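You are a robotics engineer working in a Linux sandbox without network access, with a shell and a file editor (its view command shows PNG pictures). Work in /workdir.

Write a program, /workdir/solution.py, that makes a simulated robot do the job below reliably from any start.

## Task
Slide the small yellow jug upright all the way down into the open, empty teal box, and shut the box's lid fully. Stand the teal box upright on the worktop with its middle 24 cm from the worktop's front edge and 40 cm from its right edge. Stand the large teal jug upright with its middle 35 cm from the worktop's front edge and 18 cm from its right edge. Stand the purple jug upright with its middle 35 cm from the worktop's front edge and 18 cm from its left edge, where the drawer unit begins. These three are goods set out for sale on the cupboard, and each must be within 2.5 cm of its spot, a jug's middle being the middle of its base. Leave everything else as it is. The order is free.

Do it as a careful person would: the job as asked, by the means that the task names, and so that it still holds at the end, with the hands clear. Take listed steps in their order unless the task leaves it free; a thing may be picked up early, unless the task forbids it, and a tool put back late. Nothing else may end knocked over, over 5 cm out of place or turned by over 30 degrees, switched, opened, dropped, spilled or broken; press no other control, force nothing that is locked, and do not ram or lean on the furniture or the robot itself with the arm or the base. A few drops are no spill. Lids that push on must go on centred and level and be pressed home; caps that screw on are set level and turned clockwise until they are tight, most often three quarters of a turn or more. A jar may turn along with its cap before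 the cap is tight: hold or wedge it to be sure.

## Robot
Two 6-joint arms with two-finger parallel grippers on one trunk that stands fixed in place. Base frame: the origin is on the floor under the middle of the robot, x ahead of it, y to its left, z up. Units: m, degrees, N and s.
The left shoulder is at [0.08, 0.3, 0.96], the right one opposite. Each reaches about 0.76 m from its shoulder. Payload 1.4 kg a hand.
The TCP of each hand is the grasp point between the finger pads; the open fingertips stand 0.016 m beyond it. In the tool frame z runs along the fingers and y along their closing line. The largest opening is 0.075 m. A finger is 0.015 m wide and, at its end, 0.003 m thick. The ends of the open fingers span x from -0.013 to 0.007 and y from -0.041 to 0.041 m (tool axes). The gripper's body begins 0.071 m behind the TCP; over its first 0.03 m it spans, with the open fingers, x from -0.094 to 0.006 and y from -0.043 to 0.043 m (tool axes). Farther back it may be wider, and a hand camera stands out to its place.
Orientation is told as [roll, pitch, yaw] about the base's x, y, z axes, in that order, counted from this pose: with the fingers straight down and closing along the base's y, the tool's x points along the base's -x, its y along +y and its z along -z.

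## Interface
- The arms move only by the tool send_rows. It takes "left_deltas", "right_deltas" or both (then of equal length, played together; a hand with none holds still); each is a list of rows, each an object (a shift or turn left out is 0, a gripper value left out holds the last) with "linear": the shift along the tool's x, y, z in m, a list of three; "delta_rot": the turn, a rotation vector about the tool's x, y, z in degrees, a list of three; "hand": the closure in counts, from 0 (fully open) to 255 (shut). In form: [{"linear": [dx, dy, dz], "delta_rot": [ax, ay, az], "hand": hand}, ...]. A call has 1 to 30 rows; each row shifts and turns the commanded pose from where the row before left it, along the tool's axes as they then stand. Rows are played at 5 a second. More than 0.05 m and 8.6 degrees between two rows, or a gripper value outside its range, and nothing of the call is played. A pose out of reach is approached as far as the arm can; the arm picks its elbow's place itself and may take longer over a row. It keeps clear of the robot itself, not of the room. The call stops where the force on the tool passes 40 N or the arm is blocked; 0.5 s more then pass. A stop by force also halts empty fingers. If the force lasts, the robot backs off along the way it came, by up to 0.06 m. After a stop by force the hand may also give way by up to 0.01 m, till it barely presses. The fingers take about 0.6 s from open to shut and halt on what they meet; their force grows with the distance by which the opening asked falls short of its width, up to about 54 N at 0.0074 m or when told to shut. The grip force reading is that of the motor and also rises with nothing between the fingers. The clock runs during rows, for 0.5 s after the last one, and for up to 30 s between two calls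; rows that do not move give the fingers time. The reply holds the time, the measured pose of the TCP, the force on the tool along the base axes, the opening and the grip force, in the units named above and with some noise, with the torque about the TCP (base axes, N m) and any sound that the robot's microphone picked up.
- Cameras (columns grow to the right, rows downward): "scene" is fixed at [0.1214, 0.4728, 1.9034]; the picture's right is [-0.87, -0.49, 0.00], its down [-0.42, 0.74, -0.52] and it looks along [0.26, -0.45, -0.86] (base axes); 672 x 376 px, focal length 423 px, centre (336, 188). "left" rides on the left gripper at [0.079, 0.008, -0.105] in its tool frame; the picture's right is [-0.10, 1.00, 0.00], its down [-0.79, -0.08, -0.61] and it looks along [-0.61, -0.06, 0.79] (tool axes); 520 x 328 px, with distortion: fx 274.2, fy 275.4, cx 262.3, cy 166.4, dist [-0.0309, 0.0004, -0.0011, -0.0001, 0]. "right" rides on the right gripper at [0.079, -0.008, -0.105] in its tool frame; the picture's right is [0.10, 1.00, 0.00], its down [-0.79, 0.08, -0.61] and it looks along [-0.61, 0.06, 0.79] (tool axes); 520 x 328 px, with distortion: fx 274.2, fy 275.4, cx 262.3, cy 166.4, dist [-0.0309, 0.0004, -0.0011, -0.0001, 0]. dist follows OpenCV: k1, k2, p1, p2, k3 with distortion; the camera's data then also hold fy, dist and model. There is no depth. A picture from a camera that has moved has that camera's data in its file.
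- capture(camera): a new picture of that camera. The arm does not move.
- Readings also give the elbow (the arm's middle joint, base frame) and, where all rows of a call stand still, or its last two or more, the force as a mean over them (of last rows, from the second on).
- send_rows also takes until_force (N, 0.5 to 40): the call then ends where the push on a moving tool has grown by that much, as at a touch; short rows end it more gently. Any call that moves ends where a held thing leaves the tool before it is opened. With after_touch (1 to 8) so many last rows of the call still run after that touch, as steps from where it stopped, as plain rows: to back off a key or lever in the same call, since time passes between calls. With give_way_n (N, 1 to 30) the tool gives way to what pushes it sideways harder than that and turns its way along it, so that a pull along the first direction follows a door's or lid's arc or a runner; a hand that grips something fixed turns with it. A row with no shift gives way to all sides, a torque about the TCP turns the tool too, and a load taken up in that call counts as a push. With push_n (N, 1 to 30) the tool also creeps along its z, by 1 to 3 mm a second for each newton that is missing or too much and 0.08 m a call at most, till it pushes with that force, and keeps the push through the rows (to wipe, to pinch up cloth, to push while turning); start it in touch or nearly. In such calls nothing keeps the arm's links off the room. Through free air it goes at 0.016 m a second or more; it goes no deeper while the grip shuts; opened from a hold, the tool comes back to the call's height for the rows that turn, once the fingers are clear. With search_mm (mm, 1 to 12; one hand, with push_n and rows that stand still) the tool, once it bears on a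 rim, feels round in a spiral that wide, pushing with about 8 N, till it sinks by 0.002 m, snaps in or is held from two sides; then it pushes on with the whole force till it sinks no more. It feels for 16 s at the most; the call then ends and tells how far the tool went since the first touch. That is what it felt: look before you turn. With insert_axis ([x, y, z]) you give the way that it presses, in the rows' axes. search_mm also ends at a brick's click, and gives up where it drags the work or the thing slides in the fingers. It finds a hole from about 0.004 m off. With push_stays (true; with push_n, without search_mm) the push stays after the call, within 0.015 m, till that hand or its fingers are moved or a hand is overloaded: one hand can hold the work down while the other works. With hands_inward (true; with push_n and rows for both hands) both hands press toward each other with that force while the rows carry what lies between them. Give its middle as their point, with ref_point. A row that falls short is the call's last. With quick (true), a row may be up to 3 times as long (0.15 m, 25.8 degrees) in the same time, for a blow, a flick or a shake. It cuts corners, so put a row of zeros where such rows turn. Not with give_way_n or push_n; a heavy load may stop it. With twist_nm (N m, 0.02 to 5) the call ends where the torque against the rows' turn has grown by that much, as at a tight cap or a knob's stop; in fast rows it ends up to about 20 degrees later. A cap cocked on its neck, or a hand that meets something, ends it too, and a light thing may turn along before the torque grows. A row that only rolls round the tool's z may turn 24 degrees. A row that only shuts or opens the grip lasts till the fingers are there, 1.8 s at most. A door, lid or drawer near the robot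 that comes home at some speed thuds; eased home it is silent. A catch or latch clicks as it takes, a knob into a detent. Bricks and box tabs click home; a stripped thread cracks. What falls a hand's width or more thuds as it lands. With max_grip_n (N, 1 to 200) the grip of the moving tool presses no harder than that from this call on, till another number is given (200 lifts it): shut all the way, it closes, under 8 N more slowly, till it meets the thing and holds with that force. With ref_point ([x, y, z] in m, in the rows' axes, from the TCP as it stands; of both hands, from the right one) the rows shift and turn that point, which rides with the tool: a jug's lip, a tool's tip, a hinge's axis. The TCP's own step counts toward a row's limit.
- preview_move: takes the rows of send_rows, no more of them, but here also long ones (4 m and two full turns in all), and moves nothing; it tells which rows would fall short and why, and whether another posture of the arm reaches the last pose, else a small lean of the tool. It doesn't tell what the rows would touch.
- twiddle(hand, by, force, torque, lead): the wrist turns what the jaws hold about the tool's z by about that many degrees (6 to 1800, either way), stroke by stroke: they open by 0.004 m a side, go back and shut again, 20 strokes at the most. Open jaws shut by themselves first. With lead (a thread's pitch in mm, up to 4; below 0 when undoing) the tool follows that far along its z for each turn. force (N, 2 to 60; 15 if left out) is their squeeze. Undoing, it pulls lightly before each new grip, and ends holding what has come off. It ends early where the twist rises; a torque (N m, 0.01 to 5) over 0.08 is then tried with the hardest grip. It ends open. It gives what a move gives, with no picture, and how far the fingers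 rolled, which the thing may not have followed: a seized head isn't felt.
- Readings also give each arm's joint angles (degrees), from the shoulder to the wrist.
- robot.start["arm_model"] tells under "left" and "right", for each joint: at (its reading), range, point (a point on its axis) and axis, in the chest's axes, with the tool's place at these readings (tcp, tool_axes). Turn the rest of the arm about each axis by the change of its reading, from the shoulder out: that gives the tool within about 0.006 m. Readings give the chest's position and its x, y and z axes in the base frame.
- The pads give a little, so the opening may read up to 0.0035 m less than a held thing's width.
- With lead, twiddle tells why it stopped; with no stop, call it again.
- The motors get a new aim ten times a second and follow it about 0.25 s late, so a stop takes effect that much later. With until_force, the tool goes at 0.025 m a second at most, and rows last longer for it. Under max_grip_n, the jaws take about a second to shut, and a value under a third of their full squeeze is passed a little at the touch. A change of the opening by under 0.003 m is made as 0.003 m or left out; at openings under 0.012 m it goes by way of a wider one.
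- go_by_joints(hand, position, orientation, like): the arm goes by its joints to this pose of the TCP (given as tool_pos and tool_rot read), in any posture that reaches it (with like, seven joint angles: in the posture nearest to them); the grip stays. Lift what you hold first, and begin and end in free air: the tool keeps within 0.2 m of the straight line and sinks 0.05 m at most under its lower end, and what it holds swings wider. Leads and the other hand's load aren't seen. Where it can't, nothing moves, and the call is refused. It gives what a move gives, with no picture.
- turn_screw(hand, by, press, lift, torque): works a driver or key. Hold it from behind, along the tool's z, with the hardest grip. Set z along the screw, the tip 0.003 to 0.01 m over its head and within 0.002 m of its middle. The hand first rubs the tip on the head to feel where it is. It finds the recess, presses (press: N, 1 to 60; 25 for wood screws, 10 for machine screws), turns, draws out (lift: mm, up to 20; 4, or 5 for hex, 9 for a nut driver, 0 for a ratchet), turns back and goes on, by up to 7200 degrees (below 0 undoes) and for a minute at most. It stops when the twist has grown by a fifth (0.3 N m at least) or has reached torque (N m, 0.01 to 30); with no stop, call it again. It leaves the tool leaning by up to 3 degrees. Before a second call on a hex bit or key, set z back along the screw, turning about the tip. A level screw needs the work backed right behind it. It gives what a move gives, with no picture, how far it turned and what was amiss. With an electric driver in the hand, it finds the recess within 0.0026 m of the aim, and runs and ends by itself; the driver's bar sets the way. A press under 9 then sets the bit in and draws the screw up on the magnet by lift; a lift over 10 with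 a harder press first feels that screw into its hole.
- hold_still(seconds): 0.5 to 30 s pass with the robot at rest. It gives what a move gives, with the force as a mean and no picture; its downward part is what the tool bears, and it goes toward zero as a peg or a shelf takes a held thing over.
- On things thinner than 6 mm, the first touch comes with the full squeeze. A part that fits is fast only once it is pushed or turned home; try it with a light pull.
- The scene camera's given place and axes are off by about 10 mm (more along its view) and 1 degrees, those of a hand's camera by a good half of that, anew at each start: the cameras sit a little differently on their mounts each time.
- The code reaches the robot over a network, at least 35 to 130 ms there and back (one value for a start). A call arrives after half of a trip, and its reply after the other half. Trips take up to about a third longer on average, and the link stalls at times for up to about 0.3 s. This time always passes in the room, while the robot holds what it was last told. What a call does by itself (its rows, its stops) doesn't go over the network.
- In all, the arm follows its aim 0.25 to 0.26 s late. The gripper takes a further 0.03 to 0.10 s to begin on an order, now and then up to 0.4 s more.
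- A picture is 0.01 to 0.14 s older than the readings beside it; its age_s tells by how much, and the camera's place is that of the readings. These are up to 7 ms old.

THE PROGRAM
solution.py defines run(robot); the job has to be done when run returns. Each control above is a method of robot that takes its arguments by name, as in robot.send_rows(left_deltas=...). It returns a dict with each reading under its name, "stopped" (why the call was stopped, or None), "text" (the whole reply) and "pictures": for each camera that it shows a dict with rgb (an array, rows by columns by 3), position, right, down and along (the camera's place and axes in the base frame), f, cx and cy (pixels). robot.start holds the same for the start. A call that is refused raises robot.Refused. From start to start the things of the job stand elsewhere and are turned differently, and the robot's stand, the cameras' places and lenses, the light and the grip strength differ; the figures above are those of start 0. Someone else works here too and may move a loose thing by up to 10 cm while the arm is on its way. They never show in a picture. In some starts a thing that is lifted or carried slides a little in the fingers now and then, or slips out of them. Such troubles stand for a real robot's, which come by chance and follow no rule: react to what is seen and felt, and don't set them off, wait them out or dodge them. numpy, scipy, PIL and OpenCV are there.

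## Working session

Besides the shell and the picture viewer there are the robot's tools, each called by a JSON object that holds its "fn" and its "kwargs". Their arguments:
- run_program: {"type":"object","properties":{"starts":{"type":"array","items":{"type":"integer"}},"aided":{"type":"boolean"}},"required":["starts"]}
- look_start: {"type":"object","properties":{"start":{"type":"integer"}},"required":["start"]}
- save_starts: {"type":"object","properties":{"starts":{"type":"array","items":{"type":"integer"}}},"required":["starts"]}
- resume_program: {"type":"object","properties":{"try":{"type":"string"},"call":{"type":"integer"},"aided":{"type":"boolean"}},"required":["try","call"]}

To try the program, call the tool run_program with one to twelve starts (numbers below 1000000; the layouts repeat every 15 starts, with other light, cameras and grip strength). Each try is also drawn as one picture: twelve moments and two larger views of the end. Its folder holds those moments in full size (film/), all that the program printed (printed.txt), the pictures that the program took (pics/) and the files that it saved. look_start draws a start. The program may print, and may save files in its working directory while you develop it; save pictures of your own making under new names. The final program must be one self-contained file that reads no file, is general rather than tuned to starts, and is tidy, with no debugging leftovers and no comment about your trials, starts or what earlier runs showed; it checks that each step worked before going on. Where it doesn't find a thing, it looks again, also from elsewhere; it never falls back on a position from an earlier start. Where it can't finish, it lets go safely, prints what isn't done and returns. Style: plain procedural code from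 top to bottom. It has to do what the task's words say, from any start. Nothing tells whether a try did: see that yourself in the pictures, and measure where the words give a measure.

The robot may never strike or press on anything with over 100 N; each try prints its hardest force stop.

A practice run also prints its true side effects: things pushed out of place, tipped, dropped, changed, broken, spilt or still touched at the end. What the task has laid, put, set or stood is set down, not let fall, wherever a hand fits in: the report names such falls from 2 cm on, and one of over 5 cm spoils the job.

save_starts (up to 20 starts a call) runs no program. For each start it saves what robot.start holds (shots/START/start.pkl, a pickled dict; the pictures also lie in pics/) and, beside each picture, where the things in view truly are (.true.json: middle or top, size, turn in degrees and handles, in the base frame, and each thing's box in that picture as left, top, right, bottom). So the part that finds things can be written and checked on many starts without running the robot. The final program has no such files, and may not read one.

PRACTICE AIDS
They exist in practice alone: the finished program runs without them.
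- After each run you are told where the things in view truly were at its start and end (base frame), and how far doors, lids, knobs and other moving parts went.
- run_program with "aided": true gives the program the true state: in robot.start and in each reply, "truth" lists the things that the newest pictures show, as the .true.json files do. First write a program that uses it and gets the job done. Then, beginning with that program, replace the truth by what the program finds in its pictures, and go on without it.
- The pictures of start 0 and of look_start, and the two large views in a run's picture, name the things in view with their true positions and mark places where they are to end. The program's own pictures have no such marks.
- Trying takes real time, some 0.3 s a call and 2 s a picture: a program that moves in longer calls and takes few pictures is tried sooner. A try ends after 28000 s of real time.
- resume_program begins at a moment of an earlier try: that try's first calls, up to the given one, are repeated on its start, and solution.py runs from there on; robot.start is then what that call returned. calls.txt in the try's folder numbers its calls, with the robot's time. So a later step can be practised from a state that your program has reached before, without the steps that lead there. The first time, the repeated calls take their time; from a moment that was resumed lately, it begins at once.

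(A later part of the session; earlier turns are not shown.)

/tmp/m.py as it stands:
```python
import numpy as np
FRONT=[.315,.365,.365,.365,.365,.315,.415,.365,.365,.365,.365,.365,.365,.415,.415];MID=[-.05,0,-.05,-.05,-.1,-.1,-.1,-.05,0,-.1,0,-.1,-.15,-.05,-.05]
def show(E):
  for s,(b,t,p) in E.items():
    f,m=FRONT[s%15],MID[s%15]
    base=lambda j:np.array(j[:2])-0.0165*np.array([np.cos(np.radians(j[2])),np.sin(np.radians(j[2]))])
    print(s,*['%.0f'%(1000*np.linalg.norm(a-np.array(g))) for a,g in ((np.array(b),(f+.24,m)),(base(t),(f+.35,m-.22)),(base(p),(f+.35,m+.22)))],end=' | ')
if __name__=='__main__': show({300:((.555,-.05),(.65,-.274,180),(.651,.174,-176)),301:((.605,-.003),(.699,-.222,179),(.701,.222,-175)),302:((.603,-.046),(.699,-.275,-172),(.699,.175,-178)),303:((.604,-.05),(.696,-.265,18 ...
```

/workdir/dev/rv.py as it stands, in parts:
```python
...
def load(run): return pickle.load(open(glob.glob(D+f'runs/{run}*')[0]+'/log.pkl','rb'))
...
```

View /workdir/z.png

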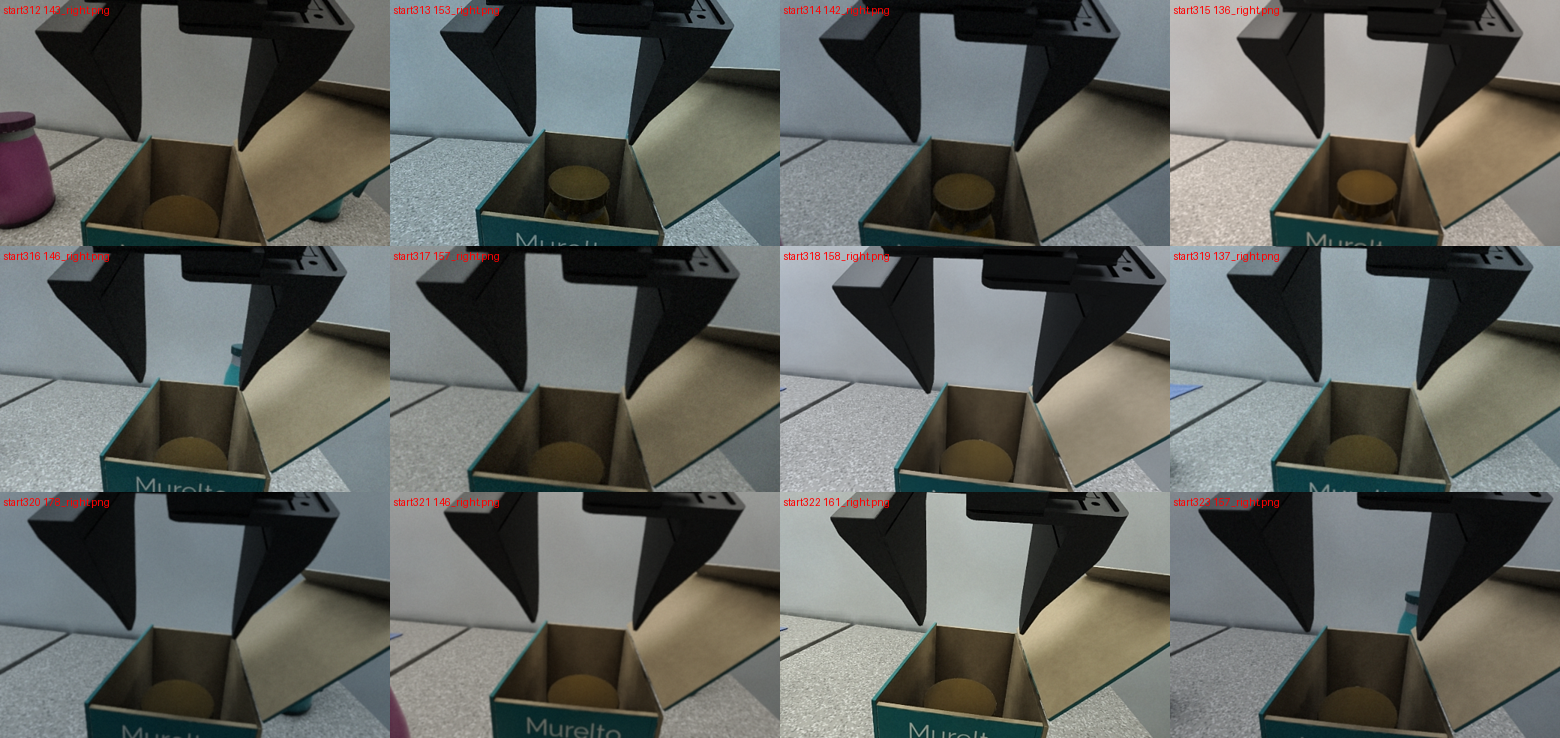

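View /workdir/z1.png

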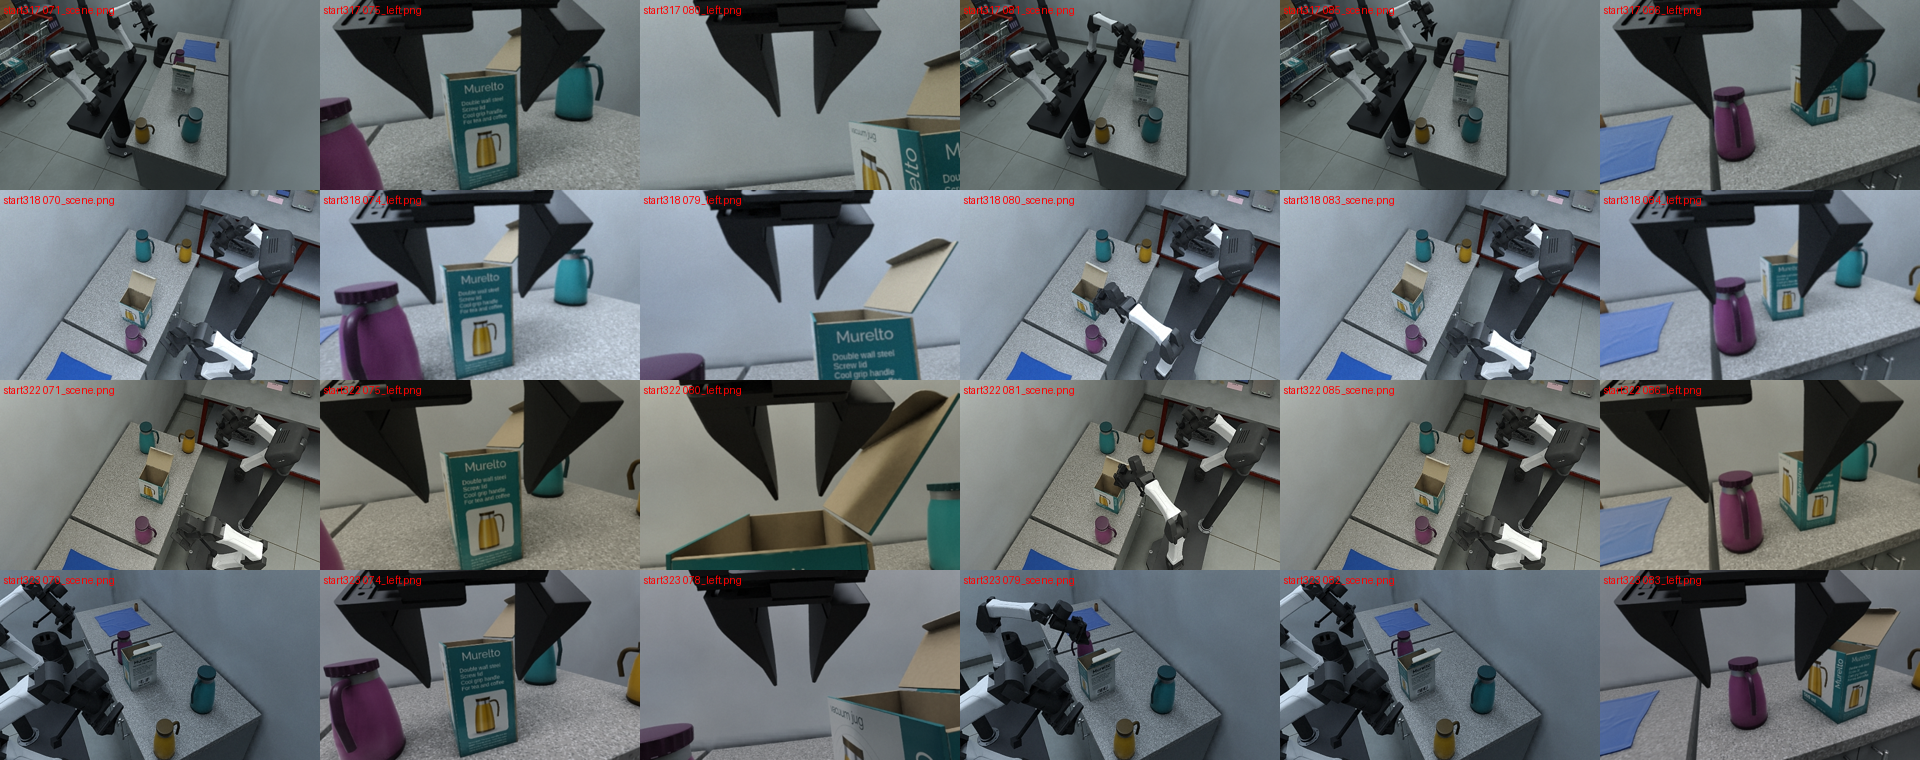

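{"fn": "run_program", "kwargs": {"starts": [324,325,326,327,328,329,331,342,346,357]}}

```text
start 324: the program ran to its end; ended at 250 s after 175 calls; force stops 0; side effects: none; picture: runs/034_start324/film.png
truly, at the start (base frame, m): small vacuum jug middle [0.556, -0.205, 0.945], turned 59.0 degrees; small jug box middle [0.584, 0.093, 0.966], turned -180.0 degrees; small jug box lid middle [0.584, 0.005, 1.103], turned to 133.6 degrees (shut 0.0, open 170.0); large vacuum jug middle [0.508, -0.367, 0.972], turned -180.0 degrees; medium vacuum jug middle [0.461, 0.251, 0.957], turned -180.0 degrees; medium jug lid middle [0.477, 0.251, 1.04], turned 180.0 degrees; small jug lid middle [0.548, -0.219, 1.015], turned 59.0 degrees; large jug lid middle [0.524, -0.367, 1.07], turned 180.0 degrees; top supply unit drawer middle [0.582, 0.62, 0.744], slid to 0.0 (shut 0.0, open 0.445); right store cupboard door middle [0.397, -0.299, 0.491], turned to 0.0 degrees (shut 0.0, open 108.0); microfibre cloth middle [0.647, 0.621, 0.873], its own corners [[0.824, 0.464, 0.873], [0.803, 0.786, 0.875], [0.48, 0.772, 0.873], [0.501, 0.45, 0.875]], 100% lying open
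truly, at the end (base frame, m): small jug box middle [0.602, -0.099, 0.966], turned -178.0 degrees; small jug box lid middle [0.602, -0.098, 1.061], turned to -0.0 degrees (shut 0.0, open 170.0); large vacuum jug middle [0.701, -0.327, 0.972], turned -171.0 degrees; medium vacuum jug middle [0.698, 0.12, 0.957], turned -177.0 degrees
truly, parts that move: small jug box lid turns from 0 (shut) to 170 (open) degrees: 133.6 at the start, -0 to 157 on the way, -0 at the end; top supply unit drawer slides from 0 (shut) to 445 (open) mm: 0 at the start, 0 to 0 on the way, 0 at the end; right store cupboard door turns from 0 (shut) to 108 (open) degrees: 0 at the start, 0 to 0 on the way, 0 at the end
Done.

start 325: the program ran to its end; ended at 266 s after 188 calls; force stops 0; side effects: none; picture: runs/034_start325/film.png
truly, at the start (base frame, m): small vacuum jug middle [0.564, -0.184, 0.945], turned -86.0 degrees; small jug box middle [0.594, 0.119, 0.966], turned -180.0 degrees; small jug box lid middle [0.594, 0.031, 1.103], turned to 133.6 degrees (shut 0.0, open 170.0); large vacuum jug middle [0.518, -0.319, 0.972], turned -180.0 degrees; medium vacuum jug middle [0.468, 0.332, 0.957], turned -180.0 degrees; medium jug lid middle [0.484, 0.332, 1.04], turned 180.0 degrees; small jug lid middle [0.563, -0.168, 1.015], turned -86.0 degrees; large jug lid middle [0.534, -0.319, 1.07], turned 180.0 degrees; right store cupboard door middle [0.397, -0.199, 0.491], turned to 0.0 degrees (shut 0.0, open 108.0); left store cupboard door middle [0.397, 0.199, 0.491], turned to 0.0 degrees (shut 0.0, open 108.0)
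truly, at the end (base frame, m): small jug box middle [0.605, -0.003, 0.966], turned -179.0 degrees; small jug box lid middle [0.605, -0.001, 1.061], turned to -0.0 degrees (shut 0.0, open 170.0); large vacuum jug middle [0.71, -0.23, 0.972], turned -135.0 degrees; medium vacuum jug middle [0.696, 0.224, 0.957], turned 180.0 degrees
truly, parts that move: small jug box lid turns from 0 (shut) to 170 (open) degrees: 133.6 at the start, -0 to 170 on the way, -0 at the end; right store cupboard door turns from 0 (shut) to 108 (open) degrees: 0 at the start, 0 to 0 on the way, 0 at the end; left store cupboard door turns from 0 (shut) to 108 (open) degrees: 0 at the start, 0 to 0 on the way, 0 at the end
Done.

start 326: the program ran to its end; ended at 247 s after 179 calls; force stops 0; side effects: none; picture: runs/034_start326/film.png
truly, at the start (base frame, m): small vacuum jug middle [0.52, -0.205, 0.945], turned -126.0 degrees; small jug box middle [0.57, 0.008, 0.966], turned -180.0 degrees; small jug box lid middle [0.57, -0.08, 1.103], turned to 133.6 degrees (shut 0.0, open 170.0); large vacuum jug middle [0.454, -0.397, 0.972], turned -180.0 degrees; medium vacuum jug middle [0.431, 0.217, 0.957], turned -180.0 degrees; medium jug lid middle [0.447, 0.217, 1.04], turned 180.0 degrees; large jug lid middle [0.47, -0.397, 1.07], turned 180.0 degrees; small jug lid middle [0.53, -0.192, 1.015], turned -126.0 degrees; right store cupboard door middle [0.397, -0.299, 0.491], turned to 0.0 degrees (shut 0.0, open 108.0); top supply unit drawer middle [0.582, 0.62, 0.744], slid to 0.0 (shut 0.0, open 0.445)
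truly, at the end (base frame, m): small jug box middle [0.604, -0.097, 0.966], turned -179.0 degrees; small jug box lid middle [0.604, -0.096, 1.061], turned to -0.0 degrees (shut 0.0, open 170.0); large vacuum jug middle [0.697, -0.323, 0.972], turned 178.0 degrees; medium vacuum jug middle [0.699, 0.12, 0.957], turned -179.0 degrees
truly, parts that move: small jug box lid turns from 0 (shut) to 170 (open) degrees: 133.6 at the start, -0 to 170 on the way, -0 at the end; right store cupboard door turns from 0 (shut) to 108 (open) degrees: 0 at the start, 0 to 0 on the way, 0 at the end; top supply unit drawer slides from 0 (shut) to 445 (open) mm: 0 at the start, 0 to 0 on the way, 0 at the end
Done.

start 327: the program ran to its end; ended at 256 s after 182 calls; force stops 0; side effects: none; picture: runs/034_start327/film.png
truly, at the start (base frame, m): small vacuum jug middle [0.577, -0.314, 0.945], turned -66.0 degrees; small jug box middle [0.625, -0.048, 0.966], turned -180.0 degrees; store cupboard worktop top [0.648, -0.15, 0.87], turned -90.0 degrees; small jug box lid middle [0.625, -0.136, 1.103], turned to 133.6 degrees (shut 0.0, open 170.0); large vacuum jug middle [0.495, -0.486, 0.972], turned -180.0 degrees; medium vacuum jug middle [0.542, 0.187, 0.957], turned -180.0 degrees; small jug lid middle [0.57, -0.299, 1.015], turned -66.0 degrees; medium jug lid middle [0.558, 0.187, 1.04], turned 180.0 degrees; large jug lid middle [0.511, -0.486, 1.07], turned 180.0 degrees; right store cupboard door middle [0.397, -0.349, 0.491], turned to 0.0 degrees (shut 0.0, open 108.0); top supply unit drawer middle [0.582, 0.57, 0.744], slid to 0.0 (shut 0.0, open 0.445); microfibre cloth middle [0.647, 0.571, 0.873], its own corners [[0.824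, 0.414, 0.873], [0.803, 0.736, 0.875], [0.48, 0.722, 0.873], [0.501, 0.4, 0.875]], 100% lying open
truly, at the end (base frame, m): small jug box middle [0.609, -0.151, 0.966], turned -175.0 degrees; small jug box lid middle [0.608, -0.15, 1.061], turned to -0.0 degrees (shut 0.0, open 170.0); large vacuum jug middle [0.708, -0.384, 0.972], turned -142.0 degrees; medium vacuum jug middle [0.7, 0.072, 0.957], turned -175.0 degrees
truly, parts that move: small jug box lid turns from 0 (shut) to 170 (open) degrees: 133.6 at the start, -0 to 170 on the way, -0 at the end; right store cupboard door turns from 0 (shut) to 108 (open) degrees: 0 at the start, 0 to 0 on the way, 0 at the end; top supply unit drawer slides from 0 (shut) to 445 (open) mm: 0 at the start, 0 to 0 on the way, 0 at the end
Done.

start 328: the program ran to its end; ended at 266 s after 199 calls; force stops 0; side effects: none; picture: runs/034_start328/film.png
truly, at the start (base frame, m): small vacuum jug middle [0.554, -0.193, 0.945], turned -108.0 degrees; small jug box middle [0.589, 0.075, 0.966], turned -180.0 degrees; store cupboard worktop top [0.698, -0.05, 0.87], turned -90.0 degrees; small jug box lid middle [0.589, -0.013, 1.103], turned to 133.6 degrees (shut 0.0, open 170.0); large vacuum jug middle [0.484, -0.389, 0.972], turned -180.0 degrees; medium vacuum jug middle [0.468, 0.304, 0.957], turned -180.0 degrees; medium jug lid middle [0.484, 0.304, 1.04], turned 180.0 degrees; large jug lid middle [0.5, -0.389, 1.07], turned 180.0 degrees; small jug lid middle [0.559, -0.177, 1.015], turned -108.0 degrees; right store cupboard door middle [0.447, -0.249, 0.491], turned to 0.0 degrees (shut 0.0, open 108.0); left store cupboard door middle [0.447, 0.149, 0.491], turned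 to 0.0 degrees (shut 0.0, open 108.0)
truly, at the end (base frame, m): small jug box middle [0.659, -0.046, 0.966], turned -174.0 degrees; small jug box lid middle [0.659, -0.045, 1.061], turned to -0.0 degrees (shut 0.0, open 170.0); large vacuum jug middle [0.753, -0.281, 0.972], turned -171.0 degrees; medium vacuum jug middle [0.748, 0.169, 0.957], turned -179.0 degrees
truly, parts that move: small jug box lid turns from 0 (shut) to 170 (open) degrees: 133.6 at the start, -0 to 169.4 on the way, -0 at the end; right store cupboard door turns from 0 (shut) to 108 (open) degrees: 0 at the start, 0 to 0 on the way, 0 at the end; left store cupboard door turns from 0 (shut) to 108 (open) degrees: 0 at the start, 0 to 0 on the way, 0 at the end
Trouble: the box is not to be seen from close by.
Done.

start 329: the program ran to its end; ended at 258 s after 182 calls; force stops 0; side effects: none; picture: runs/034_start329/film.png
truly, at the start (base frame, m): small vacuum jug middle [0.57, -0.142, 0.945], turned -97.0 degrees; small jug box middle [0.582, 0.012, 0.966], turned -180.0 degrees; small jug box lid middle [0.582, -0.076, 1.103], turned to 133.6 degrees (shut 0.0, open 170.0); large vacuum jug middle [0.526, -0.316, 0.972], turned -180.0 degrees; medium vacuum jug middle [0.501, 0.155, 0.957], turned -180.0 degrees; medium jug lid middle [0.517, 0.155, 1.04], turned 180.0 degrees; large jug lid middle [0.542, -0.316, 1.07], turned 180.0 degrees; right store cupboard door middle [0.447, -0.249, 0.491], turned to 0.0 degrees (shut 0.0, open 108.0); left store cupboard door middle [0.447, 0.149, 0.491], turned to 0.0 degrees (shut 0.0, open 108.0)
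truly, at the end (base frame, m): small jug box middle [0.655, -0.046, 0.966], turned -174.0 degrees; small jug box lid middle [0.655, -0.045, 1.061], turned to -0.0 degrees (shut 0.0, open 170.0); large vacuum jug middle [0.748, -0.269, 0.972], turned 180.0 degrees; medium vacuum jug middle [0.749, 0.167, 0.957], turned -179.0 degrees
truly, parts that move: small jug box lid turns from 0 (shut) to 170 (open) degrees: 133.6 at the start, -0 to 168.9 on the way, -0 at the end; right store cupboard door turns from 0 (shut) to 108 (open) degrees: 0 at the start, 0 to 0 on the way, 0 at the end; left store cupboard door turns from 0 (shut) to 108 (open) degrees: 0 at the start, 0 to 0 on the way, 0 at the end
Done.

start 331: the program ran to its end; ended at 273 s after 192 calls; force stops 0; side effects: none; picture: runs/034_start331/film.png
truly, at the start (base frame, m): small vacuum jug middle [0.585, 0.03, 0.945], turned -33.0 degrees; small jug box middle [0.624, 0.188, 0.966], turned -180.0 degrees; small jug box lid middle [0.624, 0.1, 1.103], turned to 133.6 degrees (shut 0.0, open 170.0); large vacuum jug middle [0.514, -0.27, 0.972], turned -180.0 degrees; medium vacuum jug middle [0.515, 0.32, 0.957], turned -180.0 degrees; medium jug lid middle [0.531, 0.32, 1.04], turned 180.0 degrees; large jug lid middle [0.53, -0.27, 1.07], turned 180.0 degrees; small jug lid middle [0.571, 0.039, 1.015], turned -33.0 degrees; right store cupboard door middle [0.397, -0.199, 0.491], turned to 0.0 degrees (shut 0.0, open 108.0); left store cupboard door middle [0.397, 0.199, 0.491], turned to 0.0 degrees (shut 0.0, open 108.0)
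truly, at the end (base frame, m): small jug box middle [0.602, 0.003, 0.966], turned -174.0 degrees; small jug box lid middle [0.602, 0.005, 1.061], turned to -0.0 degrees (shut 0.0, open 170.0); large vacuum jug middle [0.699, -0.223, 0.972], turned 179.0 degrees; medium vacuum jug middle [0.697, 0.221, 0.957], turned -180.0 degrees
truly, parts that move: small jug box lid turns from 0 (shut) to 170 (open) degrees: 133.6 at the start, -0 to 170 on the way, -0 at the end; right store cupboard door turns from 0 (shut) to 108 (open) degrees: 0 at the start, 0 to 0 on the way, 0 at the end; left store cupboard door turns from 0 (shut) to 108 (open) degrees: 0 at the start, 0 to 0 on the way, 0 at the end
Done.

start 342: the program ran to its end; ended at 263 s after 187 calls; force stops 0; side effects: none; picture: runs/034_start342/film.png
truly, at the start (base frame, m): small vacuum jug middle [0.577, -0.314, 0.945], turned -66.0 degrees; small jug box middle [0.625, -0.048, 0.966], turned -180.0 degrees; store cupboard worktop top [0.648, -0.15, 0.87], turned -90.0 degrees; small jug box lid middle [0.625, -0.136, 1.103], turned to 133.6 degrees (shut 0.0, open 170.0); large vacuum jug middle [0.495, -0.486, 0.972], turned -180.0 degrees; medium vacuum jug middle [0.542, 0.187, 0.957], turned -180.0 degrees; small jug lid middle [0.57, -0.299, 1.015], turned -66.0 degrees; medium jug lid middle [0.558, 0.187, 1.04], turned 180.0 degrees; large jug lid middle [0.511, -0.486, 1.07], turned 180.0 degrees; right store cupboard door middle [0.397, -0.349, 0.491], turned to 0.0 degrees (shut 0.0, open 108.0); top supply unit drawer middle [0.582, 0.57, 0.744], slid to 0.0 (shut 0.0, open 0.445); microfibre cloth middle [0.647, 0.571, 0.873], its own corners [[0.824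, 0.414, 0.873], [0.803, 0.736, 0.875], [0.48, 0.722, 0.873], [0.501, 0.4, 0.875]], 100% lying open
truly, at the end (base frame, m): small jug box middle [0.592, -0.146, 0.966], turned -178.0 degrees; small jug box lid middle [0.592, -0.145, 1.061], turned to -0.0 degrees (shut 0.0, open 170.0); large vacuum jug middle [0.708, -0.386, 0.972], turned -142.0 degrees; medium vacuum jug middle [0.7, 0.073, 0.957], turned -178.0 degrees
truly, parts that move: small jug box lid turns from 0 (shut) to 170 (open) degrees: 133.6 at the start, -0 to 146.9 on the way, -0 at the end; right store cupboard door turns from 0 (shut) to 108 (open) degrees: 0 at the start, 0 to 0 on the way, 0 at the end; top supply unit drawer slides from 0 (shut) to 445 (open) mm: 0 at the start, 0 to 0 on the way, 0 at the end
Done.

start 346: the program ran to its end; ended at 253 s after 187 calls; force stops 0; side effects: none; picture: runs/034_start346/film.png
truly, at the start (base frame, m): small vacuum jug middle [0.585, 0.03, 0.945], turned -33.0 degrees; small jug box middle [0.624, 0.188, 0.966], turned -180.0 degrees; store cupboard worktop top [0.648, 0.0, 0.87], turned -90.0 degrees; small jug box lid middle [0.624, 0.1, 1.103], turned to 133.6 degrees (shut 0.0, open 170.0); large vacuum jug middle [0.514, -0.27, 0.972], turned -180.0 degrees; medium vacuum jug middle [0.515, 0.32, 0.957], turned -180.0 degrees; medium jug lid middle [0.531, 0.32, 1.04], turned 180.0 degrees; large jug lid middle [0.53, -0.27, 1.07], turned 180.0 degrees; small jug lid middle [0.571, 0.039, 1.015], turned -33.0 degrees; right store cupboard door middle [0.397, -0.199, 0.491], turned to 0.0 degrees (shut 0.0, open 108.0); left store cupboard door middle [0.397, 0.199, 0.491], turned to 0.0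 degrees (shut 0.0, open 108.0)
truly, at the end (base frame, m): small jug box middle [0.606, -0.004, 0.966], turned -179.0 degrees; small jug box lid middle [0.606, -0.003, 1.061], turned to -0.0 degrees (shut 0.0, open 170.0); large vacuum jug middle [0.699, -0.225, 0.972], turned 179.0 degrees; medium vacuum jug middle [0.7, 0.217, 0.957], turned -178.0 degrees
truly, parts that move: small jug box lid turns from 0 (shut) to 170 (open) degrees: 133.6 at the start, -0 to 160.9 on the way, -0 at the end; right store cupboard door turns from 0 (shut) to 108 (open) degrees: 0 at the start, 0 to 0 on the way, 0 at the end; left store cupboard door turns from 0 (shut) to 108 (open) degrees: 0 at the start, 0 to 0 on the way, 0 at the end
Done.

start 357: the program ran to its end; ended at 251 s after 187 calls; force stops 0; side effects: none; picture: runs/034_start357/film.png
truly, at the start (base frame, m): small vacuum jug middle [0.577, -0.314, 0.945], turned -66.0 degrees; small jug box middle [0.625, -0.048, 0.966], turned -180.0 degrees; store cupboard worktop top [0.648, -0.15, 0.87], turned -90.0 degrees; small jug box lid middle [0.625, -0.136, 1.103], turned to 133.6 degrees (shut 0.0, open 170.0); large vacuum jug middle [0.495, -0.486, 0.972], turned -180.0 degrees; medium vacuum jug middle [0.542, 0.187, 0.957], turned -180.0 degrees; small jug lid middle [0.57, -0.299, 1.015], turned -66.0 degrees; medium jug lid middle [0.558, 0.187, 1.04], turned 180.0 degrees; large jug lid middle [0.511, -0.486, 1.07], turned 180.0 degrees; right store cupboard door middle [0.397, -0.349, 0.491], turned to 0.0 degrees (shut 0.0, open 108.0); top supply unit drawer middle [0.582, 0.57, 0.744], slid to 0.0 (shut 0.0, open 0.445); microfibre cloth middle [0.647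, 0.571, 0.873], its own corners [[0.824, 0.414, 0.873], [0.803, 0.736, 0.875], [0.48, 0.722, 0.873], [0.501, 0.4, 0.875]], 100% lying open
truly, at the end (base frame, m): small jug box middle [0.603, -0.145, 0.966], turned -176.0 degrees; small jug box lid middle [0.603, -0.144, 1.061], turned to -0.0 degrees (shut 0.0, open 170.0); large vacuum jug middle [0.707, -0.383, 0.972], turned -141.0 degrees; medium vacuum jug middle [0.7, 0.068, 0.957], turned -174.0 degrees
truly, parts that move: small jug box lid turns from 0 (shut) to 170 (open) degrees: 133.6 at the start, -0 to 170 on the way, -0 at the end; right store cupboard door turns from 0 (shut) to 108 (open) degrees: 0 at the start, 0 to 0 on the way, 0 at the end; top supply unit drawer slides from 0 (shut) to 445 (open) mm: 0 at the start, 0 to 0 on the way, 0 at the end
Done.
```

```bash
cd /workdir && cmp solution.py /tmp/final_v8.py && cmp solution.py runs/034_start357/solution.py && echo same && python - <<'EOF'
import sys;sys.path.insert(0,'/tmp')
from m import show
show({324:((.602,-.099),(.701,-.327,-171),(.698,.12,-177)),325:((.605,-.003),(.71,-.23,-135),(.696,.224,180)),326:((.604,-.097),(.697,-.323,178),(.699,.12,-179)),327:((.609,-.151),(.708,-.384,-142),(.7,.072,-175)),328:((.659,-.046),(.753,-.281,-171),(.748,.169,-179)),329:((.655,-.046),(.748,-.269,180),(.749,.167,-179)),331:((.602,.003),(.699,-.223,179),(.697,.221,180)),342:((.592,-.146),(.708,-.386,-142),(.7,.073,-178)),346:((.606,-.004),(.699,-.225,179),(.7,.217,-178)),357:((.603,-.145),(.707,-.383,-141),(.7,.068,-174))})
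from PIL import Image, ImageDraw
import glob,os,json
def sheet(fs,out,cols=5,W=340,H=215):
    im=Image.new('RGB',(W*cols,H*((len(fs)+cols-1)//cols)))
    for i,f in enumerate(fs):
        p=Image.open(f).convert('RGB')
        if 'scene' not in f: p=p.rotate(180)
        p=p.resize((W,H));ImageDraw.Draw(p).text((4,4),f[9:17]+' '+os.path.basename(f),fill=(255,0,0));im.paste(p,((i%cols)*W,(i//cols)*H))
    im.save(out)
into=[]
for s in (324,325,326,327,328,329,331,342,346,357):
    P=[(json.load(open(f[:-3]+'json')),f) for f in sorted(glob.glob(f'runs/034_start{s}/pics/*_right.png'))]
    into.append([f for j,f in P if 1.125<j['position'][2]<1.18 and -0.16<j['position'][1]<-0.09 and j['along'][2]<-0.05 and int(os.path.basename(f)[:3])>100][-1])
sheet(into+sorted(glob.glob('runs/034_start328/pics/*.png'))[19:24],'z.png')
EOF
```

```text
same
324 3 5 1 | 325 3 7 5 | 326 3 4 1 | 327 4 7 4 | 328 6 9 1 | 329 4 1 3 | 331 4 3 2 | 342 14 8 4 | 346 4 5 3 | 357 5 5 1 | 
```

View /workdir/z.png

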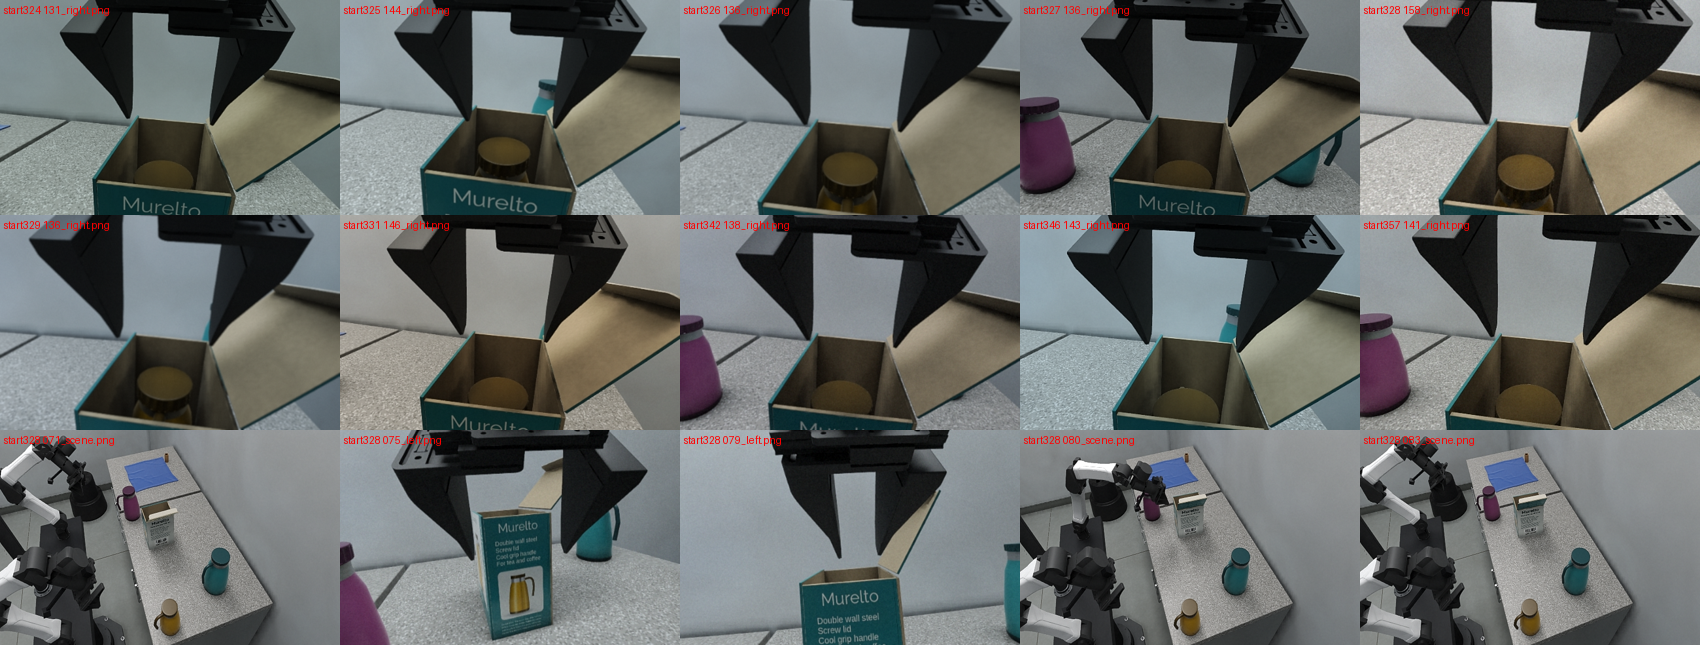

